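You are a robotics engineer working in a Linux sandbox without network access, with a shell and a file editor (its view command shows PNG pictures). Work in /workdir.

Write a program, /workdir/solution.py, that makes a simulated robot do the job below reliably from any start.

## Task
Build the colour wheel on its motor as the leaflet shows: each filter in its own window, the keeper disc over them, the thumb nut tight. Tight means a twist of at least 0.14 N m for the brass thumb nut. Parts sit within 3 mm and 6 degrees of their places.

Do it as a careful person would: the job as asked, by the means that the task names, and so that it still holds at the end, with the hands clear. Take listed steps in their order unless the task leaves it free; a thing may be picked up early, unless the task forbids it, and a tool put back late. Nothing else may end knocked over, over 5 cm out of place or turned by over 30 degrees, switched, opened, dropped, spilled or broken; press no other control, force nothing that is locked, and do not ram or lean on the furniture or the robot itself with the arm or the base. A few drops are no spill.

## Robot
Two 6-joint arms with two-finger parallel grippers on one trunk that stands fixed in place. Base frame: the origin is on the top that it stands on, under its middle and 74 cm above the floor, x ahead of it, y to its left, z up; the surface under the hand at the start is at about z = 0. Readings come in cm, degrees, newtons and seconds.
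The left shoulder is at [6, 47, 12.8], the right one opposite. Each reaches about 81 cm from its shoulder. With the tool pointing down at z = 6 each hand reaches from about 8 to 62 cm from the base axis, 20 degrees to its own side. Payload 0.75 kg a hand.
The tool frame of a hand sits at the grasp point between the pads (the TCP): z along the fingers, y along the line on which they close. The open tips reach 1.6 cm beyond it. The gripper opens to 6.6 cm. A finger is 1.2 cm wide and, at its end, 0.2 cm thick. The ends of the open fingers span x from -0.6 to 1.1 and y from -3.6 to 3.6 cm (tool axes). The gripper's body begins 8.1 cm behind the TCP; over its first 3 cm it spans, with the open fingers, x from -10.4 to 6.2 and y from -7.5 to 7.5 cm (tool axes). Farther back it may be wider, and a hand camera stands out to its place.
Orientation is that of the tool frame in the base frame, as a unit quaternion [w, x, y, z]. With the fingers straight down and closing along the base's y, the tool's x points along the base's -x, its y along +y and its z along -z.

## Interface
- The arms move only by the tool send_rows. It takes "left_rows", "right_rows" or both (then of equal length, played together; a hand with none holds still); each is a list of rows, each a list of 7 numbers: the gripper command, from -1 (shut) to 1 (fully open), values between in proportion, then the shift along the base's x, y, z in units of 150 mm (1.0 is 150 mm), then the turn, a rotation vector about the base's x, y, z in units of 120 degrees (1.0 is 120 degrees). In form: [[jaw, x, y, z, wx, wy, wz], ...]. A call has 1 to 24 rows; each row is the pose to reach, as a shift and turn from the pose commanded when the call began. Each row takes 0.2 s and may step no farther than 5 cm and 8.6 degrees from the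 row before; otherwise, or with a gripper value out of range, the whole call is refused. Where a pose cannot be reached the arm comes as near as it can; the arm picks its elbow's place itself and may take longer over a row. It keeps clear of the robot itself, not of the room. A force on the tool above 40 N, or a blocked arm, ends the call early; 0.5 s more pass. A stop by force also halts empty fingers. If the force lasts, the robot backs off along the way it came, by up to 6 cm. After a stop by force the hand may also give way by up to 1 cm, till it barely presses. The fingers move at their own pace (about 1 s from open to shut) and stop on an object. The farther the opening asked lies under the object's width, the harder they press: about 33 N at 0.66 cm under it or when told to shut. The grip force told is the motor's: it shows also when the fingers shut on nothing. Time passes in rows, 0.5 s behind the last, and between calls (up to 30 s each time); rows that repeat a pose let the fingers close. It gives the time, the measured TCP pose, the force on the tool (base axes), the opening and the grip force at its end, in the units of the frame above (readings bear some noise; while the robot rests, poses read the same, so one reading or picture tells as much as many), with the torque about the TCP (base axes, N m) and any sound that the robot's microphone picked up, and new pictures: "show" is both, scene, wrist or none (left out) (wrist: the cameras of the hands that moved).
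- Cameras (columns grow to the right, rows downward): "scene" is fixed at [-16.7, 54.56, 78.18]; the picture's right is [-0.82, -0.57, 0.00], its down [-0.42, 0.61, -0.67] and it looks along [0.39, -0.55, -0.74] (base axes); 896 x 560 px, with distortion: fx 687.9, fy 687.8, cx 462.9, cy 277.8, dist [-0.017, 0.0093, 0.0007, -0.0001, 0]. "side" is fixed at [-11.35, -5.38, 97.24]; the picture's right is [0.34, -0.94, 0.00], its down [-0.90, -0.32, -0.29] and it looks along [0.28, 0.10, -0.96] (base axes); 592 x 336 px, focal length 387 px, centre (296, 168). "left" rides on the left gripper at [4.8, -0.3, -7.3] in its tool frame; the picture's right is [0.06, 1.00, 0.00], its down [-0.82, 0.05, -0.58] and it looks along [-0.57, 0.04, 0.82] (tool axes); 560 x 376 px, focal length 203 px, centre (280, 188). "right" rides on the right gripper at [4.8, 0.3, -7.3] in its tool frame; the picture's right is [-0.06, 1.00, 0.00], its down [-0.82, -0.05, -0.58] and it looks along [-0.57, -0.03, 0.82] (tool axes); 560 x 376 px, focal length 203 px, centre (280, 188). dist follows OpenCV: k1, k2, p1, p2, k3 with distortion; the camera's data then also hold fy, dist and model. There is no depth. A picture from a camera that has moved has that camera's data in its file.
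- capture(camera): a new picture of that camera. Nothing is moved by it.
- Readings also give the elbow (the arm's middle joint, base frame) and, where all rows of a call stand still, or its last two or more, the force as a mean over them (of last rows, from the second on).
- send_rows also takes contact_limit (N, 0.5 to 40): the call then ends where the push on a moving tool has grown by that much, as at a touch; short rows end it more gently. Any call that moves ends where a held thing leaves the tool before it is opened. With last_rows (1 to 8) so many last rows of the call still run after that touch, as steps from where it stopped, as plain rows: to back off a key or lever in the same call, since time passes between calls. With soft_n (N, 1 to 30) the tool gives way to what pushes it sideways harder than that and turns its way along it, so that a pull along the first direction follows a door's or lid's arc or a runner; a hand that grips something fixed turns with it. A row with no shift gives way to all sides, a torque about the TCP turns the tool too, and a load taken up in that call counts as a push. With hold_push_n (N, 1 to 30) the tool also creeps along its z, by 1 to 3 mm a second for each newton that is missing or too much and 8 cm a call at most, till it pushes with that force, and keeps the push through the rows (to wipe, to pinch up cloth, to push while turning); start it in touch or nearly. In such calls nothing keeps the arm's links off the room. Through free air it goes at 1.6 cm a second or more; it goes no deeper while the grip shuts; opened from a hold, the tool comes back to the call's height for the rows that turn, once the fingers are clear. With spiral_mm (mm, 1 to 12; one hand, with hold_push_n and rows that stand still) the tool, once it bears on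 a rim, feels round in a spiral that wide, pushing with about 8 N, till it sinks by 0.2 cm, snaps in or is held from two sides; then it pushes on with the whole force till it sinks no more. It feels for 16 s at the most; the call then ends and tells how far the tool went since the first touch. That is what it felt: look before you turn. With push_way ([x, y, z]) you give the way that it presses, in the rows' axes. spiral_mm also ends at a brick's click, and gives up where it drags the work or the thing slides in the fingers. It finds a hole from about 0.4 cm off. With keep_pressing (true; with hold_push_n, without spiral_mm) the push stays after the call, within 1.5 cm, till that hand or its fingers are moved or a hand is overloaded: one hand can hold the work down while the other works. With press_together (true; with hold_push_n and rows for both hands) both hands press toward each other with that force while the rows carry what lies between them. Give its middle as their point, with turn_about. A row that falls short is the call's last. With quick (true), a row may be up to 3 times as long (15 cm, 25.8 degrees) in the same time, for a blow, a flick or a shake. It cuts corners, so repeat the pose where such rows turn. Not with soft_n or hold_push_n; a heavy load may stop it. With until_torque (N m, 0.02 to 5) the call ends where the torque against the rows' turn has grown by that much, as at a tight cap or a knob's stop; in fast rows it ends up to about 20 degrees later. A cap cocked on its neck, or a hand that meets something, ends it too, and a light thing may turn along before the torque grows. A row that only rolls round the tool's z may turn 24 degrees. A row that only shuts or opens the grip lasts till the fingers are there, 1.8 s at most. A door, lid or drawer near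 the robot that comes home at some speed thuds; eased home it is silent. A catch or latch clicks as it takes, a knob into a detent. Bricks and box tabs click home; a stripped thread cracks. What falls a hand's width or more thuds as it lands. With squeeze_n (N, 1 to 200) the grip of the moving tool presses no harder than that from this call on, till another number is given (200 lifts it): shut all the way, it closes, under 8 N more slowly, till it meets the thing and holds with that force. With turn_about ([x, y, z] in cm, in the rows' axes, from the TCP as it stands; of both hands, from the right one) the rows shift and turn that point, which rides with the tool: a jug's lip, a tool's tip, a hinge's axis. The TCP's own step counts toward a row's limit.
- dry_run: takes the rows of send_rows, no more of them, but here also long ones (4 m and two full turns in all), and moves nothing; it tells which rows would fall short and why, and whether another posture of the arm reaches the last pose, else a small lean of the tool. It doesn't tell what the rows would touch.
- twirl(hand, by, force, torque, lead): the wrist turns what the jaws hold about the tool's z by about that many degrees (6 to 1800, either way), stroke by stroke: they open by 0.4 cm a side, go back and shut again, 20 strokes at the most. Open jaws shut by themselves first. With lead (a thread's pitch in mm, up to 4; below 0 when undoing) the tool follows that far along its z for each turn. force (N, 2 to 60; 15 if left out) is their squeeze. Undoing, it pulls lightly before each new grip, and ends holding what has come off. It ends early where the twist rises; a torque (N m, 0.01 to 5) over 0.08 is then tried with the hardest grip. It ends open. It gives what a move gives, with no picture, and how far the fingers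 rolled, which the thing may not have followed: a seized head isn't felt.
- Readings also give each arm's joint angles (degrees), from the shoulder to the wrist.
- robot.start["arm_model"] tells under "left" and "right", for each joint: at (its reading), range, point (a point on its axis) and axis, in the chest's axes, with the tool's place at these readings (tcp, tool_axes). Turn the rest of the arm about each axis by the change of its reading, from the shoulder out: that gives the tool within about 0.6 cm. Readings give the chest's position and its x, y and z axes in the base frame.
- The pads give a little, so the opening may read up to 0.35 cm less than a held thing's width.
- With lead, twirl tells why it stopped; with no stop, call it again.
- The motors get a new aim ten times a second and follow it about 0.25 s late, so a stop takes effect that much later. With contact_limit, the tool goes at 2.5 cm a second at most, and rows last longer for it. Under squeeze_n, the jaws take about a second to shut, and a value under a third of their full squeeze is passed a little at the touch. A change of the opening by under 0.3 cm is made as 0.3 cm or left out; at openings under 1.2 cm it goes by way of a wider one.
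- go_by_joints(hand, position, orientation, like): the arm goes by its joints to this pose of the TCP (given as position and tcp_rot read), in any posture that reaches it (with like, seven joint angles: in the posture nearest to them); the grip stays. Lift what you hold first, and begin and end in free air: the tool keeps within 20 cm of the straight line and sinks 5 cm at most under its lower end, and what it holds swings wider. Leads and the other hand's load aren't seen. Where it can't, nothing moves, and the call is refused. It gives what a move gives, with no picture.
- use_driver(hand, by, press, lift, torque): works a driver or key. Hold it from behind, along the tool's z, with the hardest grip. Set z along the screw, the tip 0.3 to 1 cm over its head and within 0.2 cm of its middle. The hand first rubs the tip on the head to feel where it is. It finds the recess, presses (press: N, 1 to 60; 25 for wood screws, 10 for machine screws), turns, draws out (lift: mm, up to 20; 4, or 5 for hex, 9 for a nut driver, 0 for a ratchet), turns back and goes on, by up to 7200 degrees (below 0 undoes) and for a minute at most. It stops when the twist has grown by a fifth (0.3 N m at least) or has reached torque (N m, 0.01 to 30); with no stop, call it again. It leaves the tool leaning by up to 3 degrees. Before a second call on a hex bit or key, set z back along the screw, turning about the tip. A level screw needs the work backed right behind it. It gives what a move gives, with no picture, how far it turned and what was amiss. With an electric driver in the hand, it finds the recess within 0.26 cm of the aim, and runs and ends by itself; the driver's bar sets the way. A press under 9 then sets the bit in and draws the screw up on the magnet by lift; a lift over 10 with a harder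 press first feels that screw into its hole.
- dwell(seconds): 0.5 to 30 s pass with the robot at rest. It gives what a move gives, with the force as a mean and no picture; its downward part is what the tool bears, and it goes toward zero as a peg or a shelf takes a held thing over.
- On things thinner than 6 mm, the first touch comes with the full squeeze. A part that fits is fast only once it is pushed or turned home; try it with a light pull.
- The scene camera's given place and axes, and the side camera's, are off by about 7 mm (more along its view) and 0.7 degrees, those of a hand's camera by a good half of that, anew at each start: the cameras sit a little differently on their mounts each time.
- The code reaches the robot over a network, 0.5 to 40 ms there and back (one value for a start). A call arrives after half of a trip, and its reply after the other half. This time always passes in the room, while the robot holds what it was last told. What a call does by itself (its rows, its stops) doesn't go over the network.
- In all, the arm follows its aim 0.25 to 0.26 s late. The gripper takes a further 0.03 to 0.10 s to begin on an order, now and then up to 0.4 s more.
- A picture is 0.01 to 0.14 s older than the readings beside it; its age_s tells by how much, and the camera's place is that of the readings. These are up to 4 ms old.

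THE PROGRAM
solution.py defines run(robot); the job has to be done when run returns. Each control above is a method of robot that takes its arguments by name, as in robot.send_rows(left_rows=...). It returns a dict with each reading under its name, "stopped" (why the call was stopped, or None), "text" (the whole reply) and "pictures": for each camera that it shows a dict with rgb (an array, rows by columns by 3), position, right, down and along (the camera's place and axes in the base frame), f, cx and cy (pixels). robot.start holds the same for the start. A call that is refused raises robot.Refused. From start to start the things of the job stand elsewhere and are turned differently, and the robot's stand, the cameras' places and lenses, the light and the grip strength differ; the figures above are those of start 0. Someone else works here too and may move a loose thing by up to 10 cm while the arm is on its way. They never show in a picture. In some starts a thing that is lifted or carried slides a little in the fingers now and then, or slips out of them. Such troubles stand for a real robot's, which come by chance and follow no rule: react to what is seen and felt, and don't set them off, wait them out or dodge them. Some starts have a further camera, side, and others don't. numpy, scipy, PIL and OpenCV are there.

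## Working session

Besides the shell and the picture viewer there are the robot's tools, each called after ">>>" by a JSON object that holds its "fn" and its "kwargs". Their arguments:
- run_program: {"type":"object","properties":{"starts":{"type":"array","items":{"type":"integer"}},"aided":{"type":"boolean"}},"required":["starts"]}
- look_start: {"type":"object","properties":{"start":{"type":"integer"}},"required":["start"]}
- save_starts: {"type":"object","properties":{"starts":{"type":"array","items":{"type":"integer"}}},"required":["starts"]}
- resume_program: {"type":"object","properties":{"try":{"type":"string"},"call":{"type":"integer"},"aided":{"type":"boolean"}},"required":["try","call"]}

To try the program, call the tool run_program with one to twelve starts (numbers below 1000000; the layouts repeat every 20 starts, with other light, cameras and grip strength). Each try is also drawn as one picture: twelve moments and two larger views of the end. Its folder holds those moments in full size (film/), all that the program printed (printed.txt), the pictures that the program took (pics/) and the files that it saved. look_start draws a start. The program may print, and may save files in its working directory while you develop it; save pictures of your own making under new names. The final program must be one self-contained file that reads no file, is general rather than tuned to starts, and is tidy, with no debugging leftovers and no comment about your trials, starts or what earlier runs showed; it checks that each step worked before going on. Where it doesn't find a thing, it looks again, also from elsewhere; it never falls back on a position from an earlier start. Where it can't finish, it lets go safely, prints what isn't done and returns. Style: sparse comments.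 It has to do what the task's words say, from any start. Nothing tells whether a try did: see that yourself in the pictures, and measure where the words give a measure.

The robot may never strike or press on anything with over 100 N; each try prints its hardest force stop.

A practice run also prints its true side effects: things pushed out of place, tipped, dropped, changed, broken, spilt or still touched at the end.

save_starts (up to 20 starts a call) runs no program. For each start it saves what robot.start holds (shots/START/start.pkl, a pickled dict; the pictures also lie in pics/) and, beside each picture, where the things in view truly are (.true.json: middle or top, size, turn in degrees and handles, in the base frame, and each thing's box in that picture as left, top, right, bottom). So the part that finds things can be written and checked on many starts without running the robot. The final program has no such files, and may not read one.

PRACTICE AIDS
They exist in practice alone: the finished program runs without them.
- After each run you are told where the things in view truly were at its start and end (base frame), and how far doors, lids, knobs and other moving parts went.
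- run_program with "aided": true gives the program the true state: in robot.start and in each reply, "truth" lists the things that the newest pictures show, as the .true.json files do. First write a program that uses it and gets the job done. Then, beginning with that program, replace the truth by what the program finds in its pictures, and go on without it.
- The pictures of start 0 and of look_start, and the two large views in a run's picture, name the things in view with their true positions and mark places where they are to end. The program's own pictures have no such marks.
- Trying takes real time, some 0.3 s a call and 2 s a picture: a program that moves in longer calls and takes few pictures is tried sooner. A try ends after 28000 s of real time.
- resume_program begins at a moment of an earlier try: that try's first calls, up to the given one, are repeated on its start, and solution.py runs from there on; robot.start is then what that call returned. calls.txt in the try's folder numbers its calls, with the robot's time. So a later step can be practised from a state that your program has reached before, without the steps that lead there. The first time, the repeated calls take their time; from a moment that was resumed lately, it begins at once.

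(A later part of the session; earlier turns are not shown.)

View /workdir/dev/ov0.png

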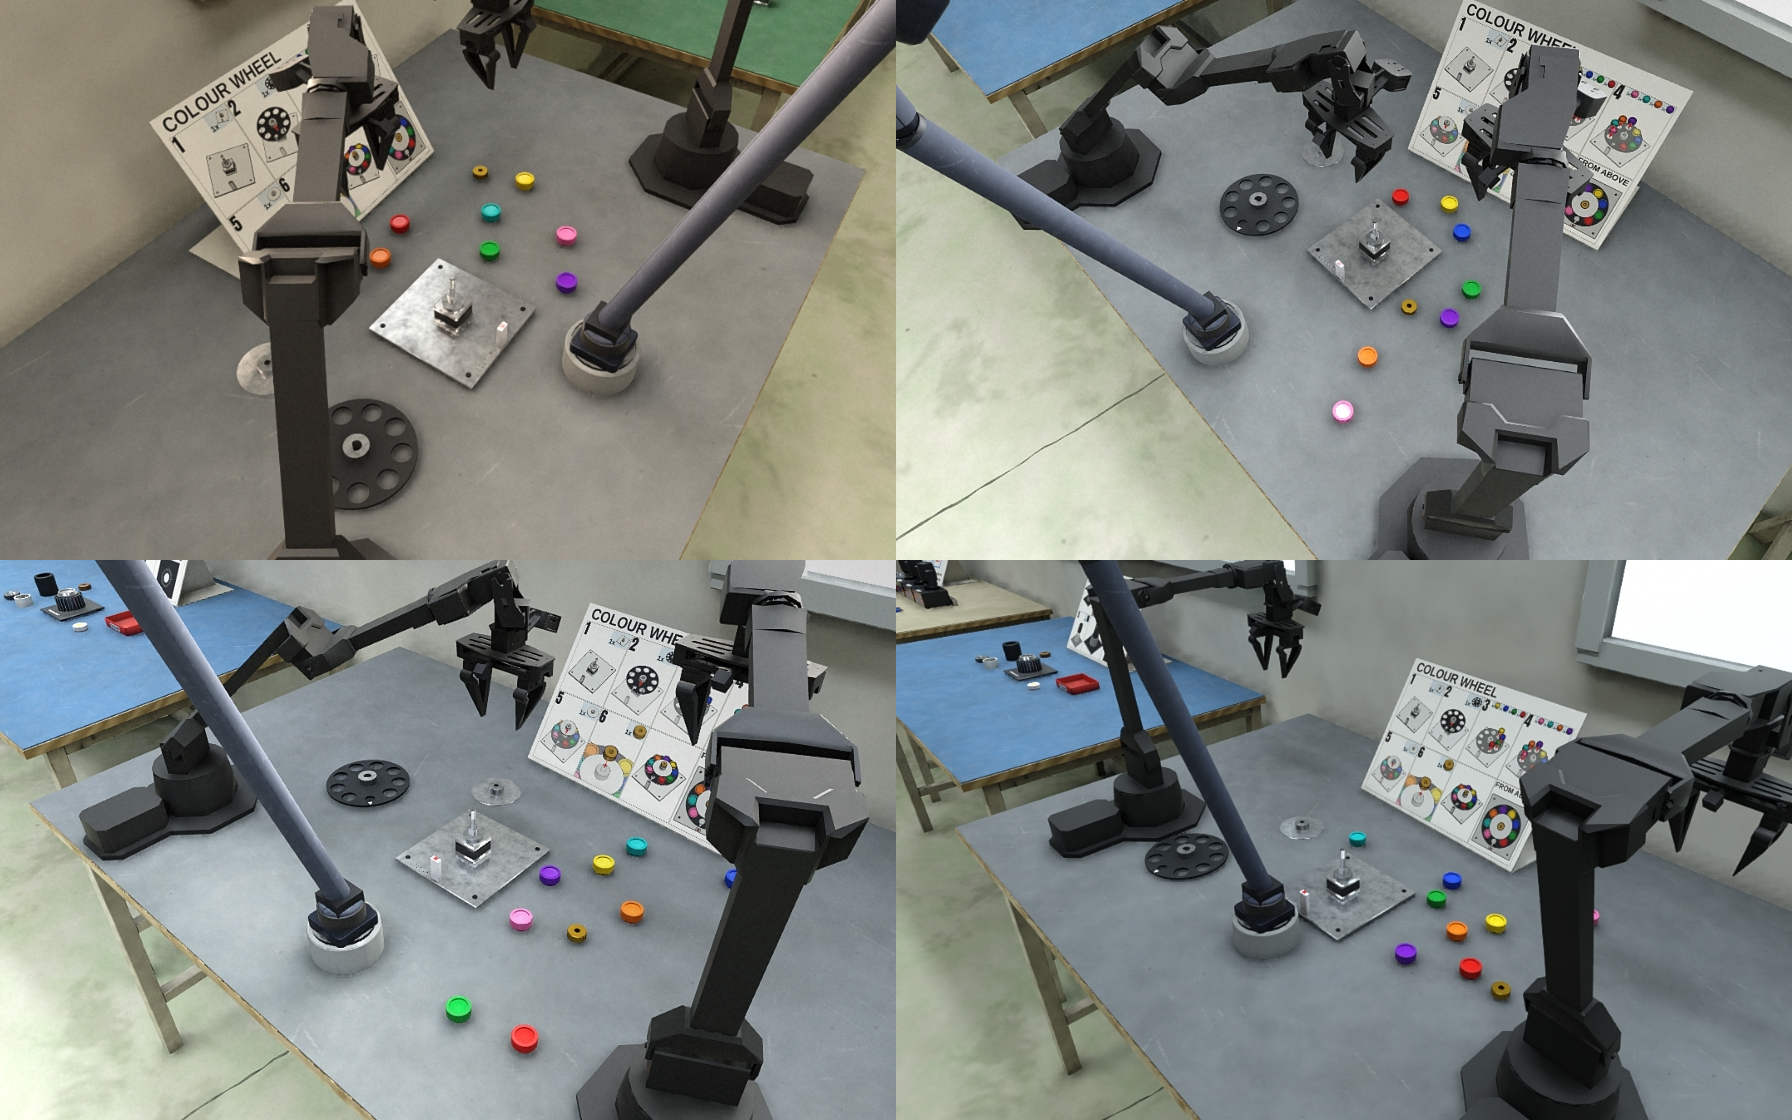

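View /workdir/dev/ov4.png

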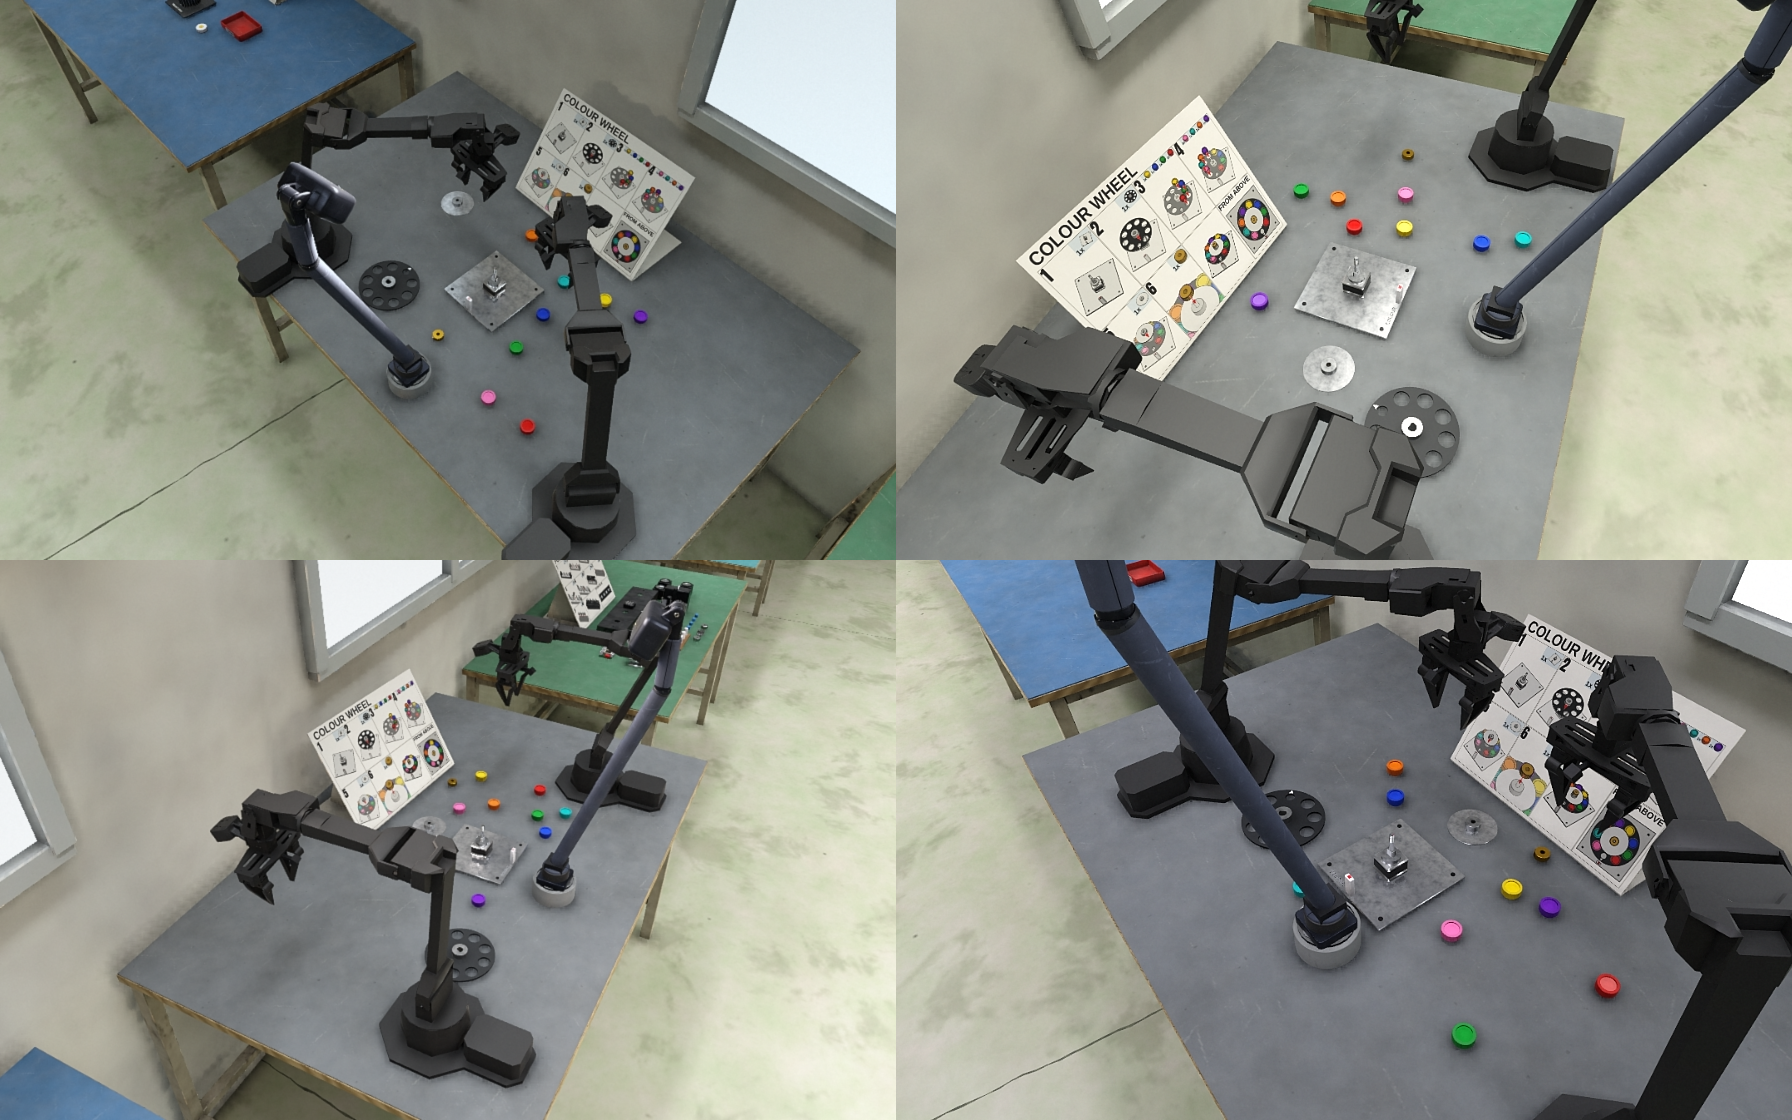

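```bash
cd /workdir; cat > dev/leaf.py <<'E'
import pickle, json, glob, cv2, numpy as np
ims=[]
for i in [3,17,16,18,2,1]:
    s=pickle.load(open(f'shots/{i}/start.pkl','rb'))
    for t in json.load(open(f'shots/{i}/pics/000_scene.true.json'))['things']:
        if 'leaflet' in t['name']:
            b=np.clip(t['box'],0,900)
            im=s['pictures']['scene']['rgb'][b[1]:b[3],b[0]:b[2],::-1]
            k=min(640/im.shape[1],640/im.shape[0])
            im=cv2.resize(im,None,fx=k,fy=k,interpolation=cv2.INTER_CUBIC)
            o=np.zeros((640,640,3),np.uint8);o[:im.shape[0],:im.shape[1]]=im[:640,:640]
            ims.append(o)
cv2.imwrite('dev/a.png',np.vstack([np.hstack(ims[:3]),np.hstack(ims[3:6])]))
E
python3 dev/leaf.py
```

```text
Traceback (most recent call last):
  File "/workdir/dev/leaf.py", line 13, in <module>
    cv2.imwrite('dev/a.png',np.vstack([np.hstack(ims[:3]),np.hstack(ims[3:6])]))
                            ~~~~~~~~~^^^^^^^^^^^^^^^^^^^^^^^^^^^^^^^^^^^^^^^^^^
ValueError: all the input array dimensions except for the concatenation axis must match exactly, but along dimension 1, the array at index 0 has size 1920 and the array at index 1 has size 1280
```

View /workdir/dev/a.png

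```text
The path /workdir/dev/a.png does not exist. Please provide a valid path.
```

```bash
cd /workdir; sed -i 's/\[3,17,16,18,2,1\]/[3,17,16,18,2,1,4,6,9]/' dev/leaf.py; python3 dev/leaf.py
```

```text
(no output)
```

View /workdir/dev/a.png

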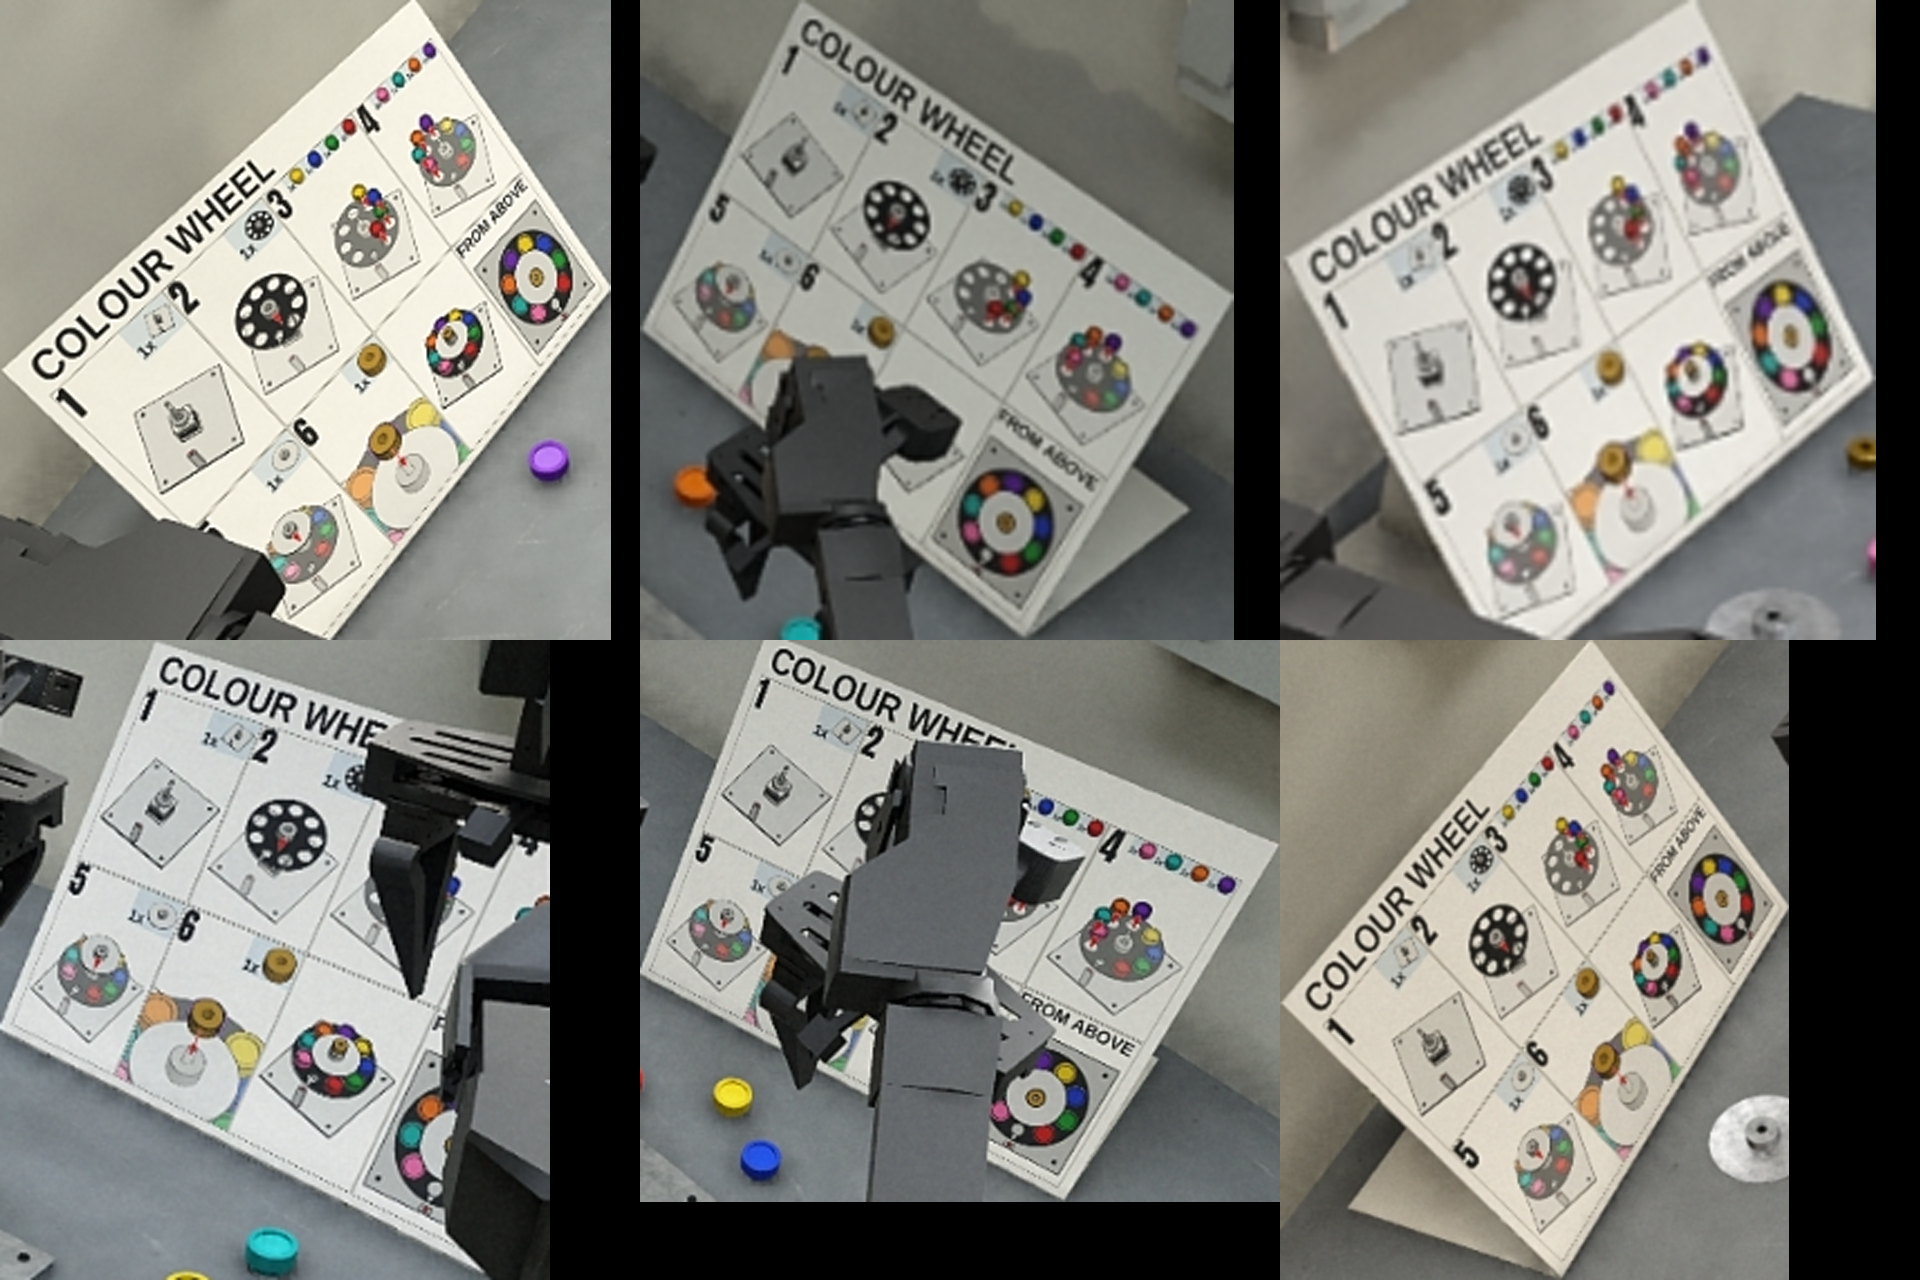

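```bash
cd /workdir; cat > dev/lib0.py <<'E'
import numpy as np, pickle, cv2
from scipy.spatial.transform import Rotation as Rot
DOWN=np.diag([-1.,1,-1])
def Rz(d): return Rot.from_euler('z',d,degrees=True).as_matrix()
def Ry(d): return Rot.from_euler('y',d,degrees=True).as_matrix()
def Rx(d): return Rot.from_euler('x',d,degrees=True).as_matrix()
class Bot:
    def __init__(s,robot):
        s.r=robot; s.last=dict(robot.start); s.jaw={'left':1.,'right':1.}; s.log=[('start',{},robot.start)]
    def call(s,name,tag='',**k):
        o=getattr(s.r,name)(**k); s.last.update(o); s.log.append((name+':'+tag,k,o)); return o
    def pose(s,h):
        q=s.last[h+'_tcp_rot']; return np.array(s.last[h+'_position']),Rot.from_quat([q[1],q[2],q[3],q[0]]).as_matrix()
    def shift(s,h,d,w=(0,0,0),jaw=None,step=3.,hold=0,tag='',**k):
        if jaw is not None: s.jaw[h]=jaw
        d=np.array(d,float); w=np.array(w,float)
        n=int(max(1,np.ceil(np.linalg.norm(d)/step),np.ceil(np.linalg.norm(w)/7.5)))
        if n+hold>24:
            s.shift(h,d/2,w/2,step=step); return s.shift(h,d/2,w/2,step=step,hold=hold,tag=tag,**k)
        rows=[[s.jaw[h],*(d*min(i,n)/n/15),*(w*min(i,n)/n/120)] for i in range(1,n+1+hold)]
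        rows=[[float(x) for x in r] for r in rows]
        return s.call('send_rows',tag,**{h+'_rows':rows},**k)
    def go(s,h,p,R,n=1,**k):
        for i in range(n):
            p0,R0=s.pose(h)
            o=s.shift(h,np.array(p)-p0,Rot.from_matrix(R@R0.T).as_rotvec(degrees=True),**k)
            if o['stopped']: print('STOP',o['stopped'])
        return o
    def pic(s,c,tag=''):
        return s.call('capture',tag,camera=c)
    def save(s,n='log.pkl'): pickle.dump(s.log,open(n,'wb'))
E
cat > solution.py <<'E'
import sys,os
sys.path.insert(0,'/workdir/dev')
from lib0 import *
def run(robot):
    print(os.getcwd(), [x for x in dir(robot) if not x.startswith('_')])
    b=Bot(robot)
    T={t['name']:t for t in robot.start['truth']}
    print(robot.start['truth'])
    w=np.array(T['filter wheel']['centre']); m=np.array(T['motor plate']['centre']); k=np.array(T['keeper disc']['centre'])
    b.go('right',[25,-40,22],DOWN)
    def view(h,p,R,tag):
        o=b.go(h,p,R,tag=tag); print(tag,p,o['text'])
        o=b.pic(h,tag); print(o.keys(),o['text'])
    view('left',[w[0],w[1],22],DOWN,'wheel')
    view('left',[w[0]+3,w[1],12],DOWN,'wheel')
    view('left',[w[0],w[1],5],DOWN,'wheel')
    view('left',[w[0]+4,w[1],6],Ry(30)@DOWN,'wheel')
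    view('left',[k[0],k[1],10],DOWN,'keeper')
    view('left',[k[0],k[1],4],DOWN,'keeper')
    view('left',[k[0]+2,k[1],4],Ry(30)@DOWN,'keeper')
    b.go('left',[k[0]-5,k[1],18],DOWN)
    view('left',[m[0]+3,m[1],18],DOWN,'motor')
    view('left',[m[0],m[1],12.5],DOWN,'motor')
    view('left',[m[0]+2,m[1],13],Ry(30)@DOWN,'motor')
    R=Rz(-90)@DOWN
    view('left',[m[0],m[1],13],R,'motor')
    view('left',[m[0],m[1]+3,12],R,'motor')
    view('left',[m[0],m[1]+3,9],Rz(-90)@Ry(-35)@DOWN,'motor')
    b.go('left',[m[0],m[1]+20,20],DOWN)
    b.pic('scene'); b.pic('side')
    n=np.array(T['brass thumb nut']['centre']); f=np.array(T['yellow filter']['centre'])
    view('right',[n[0],n[1],10],DOWN,'nut')
    view('right',[n[0],n[1],3],DOWN,'nut')
    view('right',[f[0],f[1],5],DOWN,'filter')
    view('right',[f[0]-1,f[1],3.5],Ry(-40)@DOWN,'filter')
    b.go('right',[25,-20,20],DOWN)
    view('right',[36,-14,18],Ry(-30)@DOWN,'leaflet')
    view('right',[36,-4,22],Ry(-30)@DOWN,'leaflet')
    b.save()
E
```

```text
(no output)
```

>>> {"fn": "run_program", "kwargs": {"starts": [0], "aided": true}}

```text
start 0: the program ran to its end; ended at 39 s after 44 calls; force stops 0; side effects: none; picture: runs/003_start0/film.png
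truly, at the start (base frame, cm): filter wheel middle [18.6, 29.0, 1.0], turned 142.0 degrees; red filter middle [39.6, -5.9, 0.9], turned -25.0 degrees; green filter middle [24.0, -9.0, 0.9], turned -131.0 degrees; blue filter middle [38.3, 8.9, 0.9], turned -57.0 degrees; yellow filter middle [28.3, -26.6, 0.9], turned -161.0 degrees; purple filter middle [10.7, -9.9, 0.9], turned 168.0 degrees; orange filter middle [37.3, 1.9, 0.9], turned -56.0 degrees; teal filter middle [28.7, -16.5, 0.9], turned 21.0 degrees; pink filter middle [15.7, -18.7, 0.9], turned 103.0 degrees; keeper disc middle [37.2, 26.3, 0.7], turned -12.0 degrees; brass thumb nut middle [36.1, -24.3, 0.8], turned 69.0 degrees; motor plate middle [21.0, 5.0, 4.7], turned -90.0 degrees; colour wheel leaflet middle [55.8, -3.8, 13.3], turned -88.0 degrees
truly, at the end (base frame, cm): filter wheel middle [18.6, 29.0, 1.0], turned 142.0 degrees; red filter middle [39.6, -5.9, 0.9], turned -25.0 degrees; green filter middle [24.0, -9.0, 0.9], turned -131.0 degrees; blue filter middle [38.3, 8.9, 0.9], turned -57.0 degrees; yellow filter middle [28.3, -26.6, 0.9], turned -161.0 degrees; purple filter middle [10.7, -9.9, 0.9], turned 168.0 degrees; orange filter middle [37.3, 1.9, 0.9], turned -56.0 degrees; teal filter middle [28.7, -16.5, 0.9], turned 21.0 degrees; pink filter middle [15.7, -18.7, 0.9], turned 103.0 degrees; keeper disc middle [37.2, 26.3, 0.7], turned -12.0 degrees; brass thumb nut middle [36.1, -24.3, 0.8], turned 69.0 degrees; colour wheel leaflet middle [55.8, -3.8, 13.3], turned -88.0 degrees; motor plate middle [21.0, 5.0, 4.7], turned -90.0 degrees
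: [21.18, 24.99, 20.26]
left_tcp_rot: [0.009, 0.003, 1.0, 0.017]
left_contact_force: [0.9, -1.2, -3.4]
left_ft_torque: [-0.09, -0.12, -0.04]
left_width: 6.59
left_grasp_force: 0.0
left_joint angles: [56.8, -16.4, 0.0, 112.3, -1.9, 85.2, 56.7]
left_elbow: [4.5, 49.31, 43.29]
right_position: [27.31, -26.64, 4.01]
right_tcp_rot: [0.344, 0.004, 0.939, 0.006]
right_contact_force: [1.0, 0.3, 2.3]
right_ft_torque: [0.17, 0.17, 0.01]
right_width: 6.59
right_grasp_force: 0.1
right_joint angles: [67.4, -4.2, 0.0, 147.0, -66.5, 40.2, 121.9]
right_elbow: [7.4, -43.49, 43.2]
right joints allow a turn about the tool's z of: [50.0, -290.0]
chest position: [-0.0, 0.01, 12.81]
chest axes: [[1.0, 0.0, 0.0], [0.0, 1.0, 0.0], [0.0, 0.0, 1.0]]
dict_keys(['stopped', 'text', 'taken', 'truth', 'pictures']) taken
leaflet [36, -14, 18] time_s: 37.3
left_position: [21.19, 25.01, 20.32]
left_tcp_rot: [0.01, -0.001, 1.0, 0.016]
left_contact_force: [0.3, -2.1, -2.1]
left_ft_torque: [0.09, 0.06, -0.03]
left_width: 6.59
left_grasp_force: 0.1
left_joint angles: [56.8, -16.5, 0.0, 112.2, -1.9, 85.2, 57.0]
left_elbow: [4.5, 49.31, 43.29]
right_position: [35.87, -14.41, 17.97]
right_tcp_rot: [0.251, 0.0, 0.968, -0.002]
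right_contact_force: [-3.8, -8.4, -1.5]
right_ft_torque: [-0.09, 0.19, -0.12]
right_width: 6.59
right_grasp_force: 0.1
right_joint angles: [58.4, 6.1, 0.0, 96.6, -27.5, 64.1, 67.7]
right_elbow: [10.8, -39.2, 42.02]
right joints allow a turn about the tool's z of: [100.0, -240.0]
chest position: [-0.0, 0.01, 12.81]
chest axes: [[1.0, 0.0, 0.0], [0.0, 1.0, 0.0], [0.0, 0.0, 1.0]]
dict_keys(['stopped', 'text', 'taken', 'truth', 'pictures']) taken
leaflet [36, -4, 22] time_s: 38.9
left_position: [21.19, 25.0, 20.34]
left_tcp_rot: [0.01, -0.001, 1.0, 0.016]
left_contact_force: [1.4, -2.0, -1.1]
left_ft_torque: [0.1, 0.06, 0.0]
left_width: 6.59
left_grasp_force: 0.1
left_joint angles: [56.8, -16.5, 0.0, 112.2, -1.9, 85.2, 57.1]
left_elbow: [4.51, 49.39, 43.29]
right_position: [36.21, -3.81, 21.85]
right_tcp_rot: [0.263, -0.001, 0.965, 0.003]
right_contact_force: [-5.3, -11.4, -4.2]
right_ft_torque: [0.18, -0.11, 0.05]
right_width: 6.59
right_grasp_force: 0.1
right_joint angles: [65.0, 23.7, 0.0, 63.9, -27.7, 79.3, 66.9]
right_elbow: [13.39, -31.09, 37.89]
right joints allow a turn about the tool's z of: [100.0, -240.0]
chest position: [-0.0, 0.01, 12.81]
chest axes: [[1.0, 0.0, 0.0], [0.0, 1.0, 0.0], [0.0, 0.0, 1.0]]
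dict_keys(['stopped', 'text', 'taken', 'truth', 'pictures']) taken
```

```bash
cd /workdir; ls -R runs/003_start0 | head -70; head -c 2500 runs/003_start0/printed.txt; head -20 runs/003_start0/calls.txt
```

```text
runs/003_start0:
calls.txt
film
film.png
log.pkl
pics
printed.txt
solution.py

runs/003_start0/film:
00_0s.png
01_6s.png
02_6s.png
03_11s.png
04_16s.png
05_22s.png
06_22s.png
07_28s.png
08_28s.png
09_34s.png
10_34s.png
11_39s.png

runs/003_start0/pics:
000_left.json
000_left.png
000_right.json
000_right.png
000_scene.json
000_scene.png
000_side.json
000_side.png
003_left.json
003_left.png
006_left.json
006_left.png
008_left.json
008_left.png
010_left.json
010_left.png
012_left.json
012_left.png
015_left.json
015_left.png
017_left.json
017_left.png
021_left.json
021_left.png
023_left.json
023_left.png
025_left.json
025_left.png
028_left.json
028_left.png
030_left.json
030_left.png
032_left.json
032_left.png
035_scene.json
035_scene.png
036_side.json
036_side.png
038_right.json
038_right.png
040_right.json
040_right.png
042_right.json
042_right.png
045_right.json
045_right.png
/workdir/runs/003_start0 ['Refused', 'start']
[{'name': 'filter wheel', 'centre': [18.6, 29.0, 1.0], 'size': [15.1, 15.1, 2.0], 'yaw': 142.0, 'tilt': 0, 'foot_top_z': [0.0, 2.0]}, {'name': 'red filter', 'centre': [39.6, -5.9, 0.9], 'size': [3.2, 3.2, 1.8], 'yaw': -25.0, 'tilt': 0, 'foot_top_z': [0.0, 1.8]}, {'name': 'green filter', 'centre': [24.0, -9.0, 0.9], 'size': [3.2, 3.2, 1.8], 'yaw': -131.0, 'tilt': 0, 'foot_top_z': [0.0, 1.8]}, {'name': 'blue filter', 'centre': [38.3, 8.9, 0.9], 'size': [3.2, 3.2, 1.8], 'yaw': -57.0, 'tilt': 0, 'foot_top_z': [0.0, 1.8]}, {'name': 'yellow filter', 'centre': [28.3, -26.6, 0.9], 'size': [3.2, 3.2, 1.8], 'yaw': -161.0, 'tilt': 0, 'foot_top_z': [0.0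, 1.8]}, {'name': 'purple filter', 'centre': [10.7, -9.9, 0.9], 'size': [3.2, 3.2, 1.8], 'yaw': 168.0, 'tilt': 0, 'foot_top_z': [0.0, 1.8]}, {'name': 'orange filter', 'centre': [37.3, 1.9, 0.9], 'size': [3.2, 3.2, 1.8], 'yaw': -56.0, 'tilt': 0, 'foot_top_z': [0.0, 1.8]}, {'name': 'teal filter', 'centre': [28.7, -16.5, 0.9], 'size': [3.2, 3.2, 1.8], 'yaw': 21.0, 'tilt': 0, 'foot_top_z': [0.0, 1.8]}, {'name': 'pink filter', 'centre': [15.7, -18.7, 0.9], 'size': [3.2, 3.2, 1.8], 'yaw': 103.0, 'tilt': 0, 'foot_top_z': [0.0, 1.8]}, {'name': 'keeper disc', 'centre': [37.2, 26.3, 0.7], 'size': [8.9, 8.9, 1.4], 'yaw': -12.0, 'tilt': 0, 'foot_top_z': [0.0, 1.4]}, {'name': 'brass thumb nut', 'centre': [36.1, -24.3, 0.8], 'size': [2.6, 2.6, 1.5], 'yaw': 69.0, 'tilt': 0, 'foot_top_z': [0.0, 1.5]}, {'name': 'motor plate', 'centre': [21.0, 5.0, 4.7], 'size': [17.0, 18.0, 9.4], 'yaw': -90.0, 'tilt': 0, 'foot_top_z': [0.0, 9.4]}, {'name': 'colour wheel leaflet', 'centre': [55.8, -3.8, 13.3], 'size': [42.0, 19.3, 26.5], 'yaw': -88.0, 'tilt': 0, 'foot_top_z': [0.0, 26.5]}]
wheel [np.float64(18.6), np.float64(29.0), 22] time_s: 4.3
left_position: [18.56, 28.78, 22.76]
left_tcp_rot: [0.003, 0.002, 1.0, -0.004]
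left_contact_force: [2.3, -3.0, 2.8]
left_ft_torque: [-0.19, -0.09, -0.01]
left_width: 6.59
left_grasp_force: 0.0
left_joint angles: [55.4, -26.4, 0.0, 115.6, 0.0, 90.3, 55.2]
left_elbow: [1.4, 53.6, 42.3]
right_position: [25.06, -39.9, 22.23]
right_tcp_rot: [0.003, 0.0, 1.0, 0.0]
right_contact_force: [4.5, 2.6, 1.1]
right_ft_torque: [-0.01, -0.24, -0.01]
right_width: 6.59
right_grasp_force: 0.1
right_joint angles: [20.5, -29.8, 0.0, 119.0, -0.1, 90.5, 20.5]
right_elbow: [-3.09, -50.4, 41.79]
left joints allow a turn about the tool's z of: [230.0, -120.0]
chest position: [-0.0, 0.01, 12.81 1.8 s send_rows
2 4.3 s send_rows
3 4.3 s capture
4 5.6 s send_rows
5 5.6 s capture
6 6.8 s send_rows
7 6.8 s capture
8 8.3 s send_rows
9 8.3 s capture
10 10.0 s send_rows
11 10.0 s capture
12 11.0 s send_rows
13 11.0 s capture
14 12.5 s send_rows
15 12.5 s capture
16 14.2 s send_rows
17 16.4 s send_rows
18 16.4 s capture
19 17.5 s send_rows
20 17.5 s capture
```

```bash
cd /workdir; cat > dev/mont.py <<'E'
import sys,cv2,numpy as np,os
# usage: mont.py out cols scale files...
out,cols,sc=sys.argv[1],int(sys.argv[2]),float(sys.argv[3])
ims=[]
for f in sys.argv[4:]:
    im=cv2.imread(f); im=cv2.resize(im,(int(560*sc),int(376*sc)),interpolation=cv2.INTER_CUBIC if sc>1 else cv2.INTER_AREA)
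    cv2.putText(im,os.path.basename(f)[:-4],(4,14),0,0.5,(0,255,255),1); ims.append(im)
while len(ims)%cols: ims.append(ims[0]*0)
cv2.imwrite(out,np.vstack([np.hstack(ims[i:i+cols]) for i in range(0,len(ims),cols)]))
E
P=runs/003_start0/pics; python3 dev/mont.py dev/a.png 2 1.6 $P/006_left.png $P/008_left.png $P/010_left.png $P/012_left.png $P/015_left.png $P/017_left.png;  python3 dev/mont.py dev/b.png 2 1.6 $P/021_left.png $P/023_left.png $P/025_left.png $P/028_left.png $P/030_left.png $P/032_left.png; python3 dev/mont.py dev/c.png 2 1.6 $P/0[345]*_right.png
```

```text
(no output)
```

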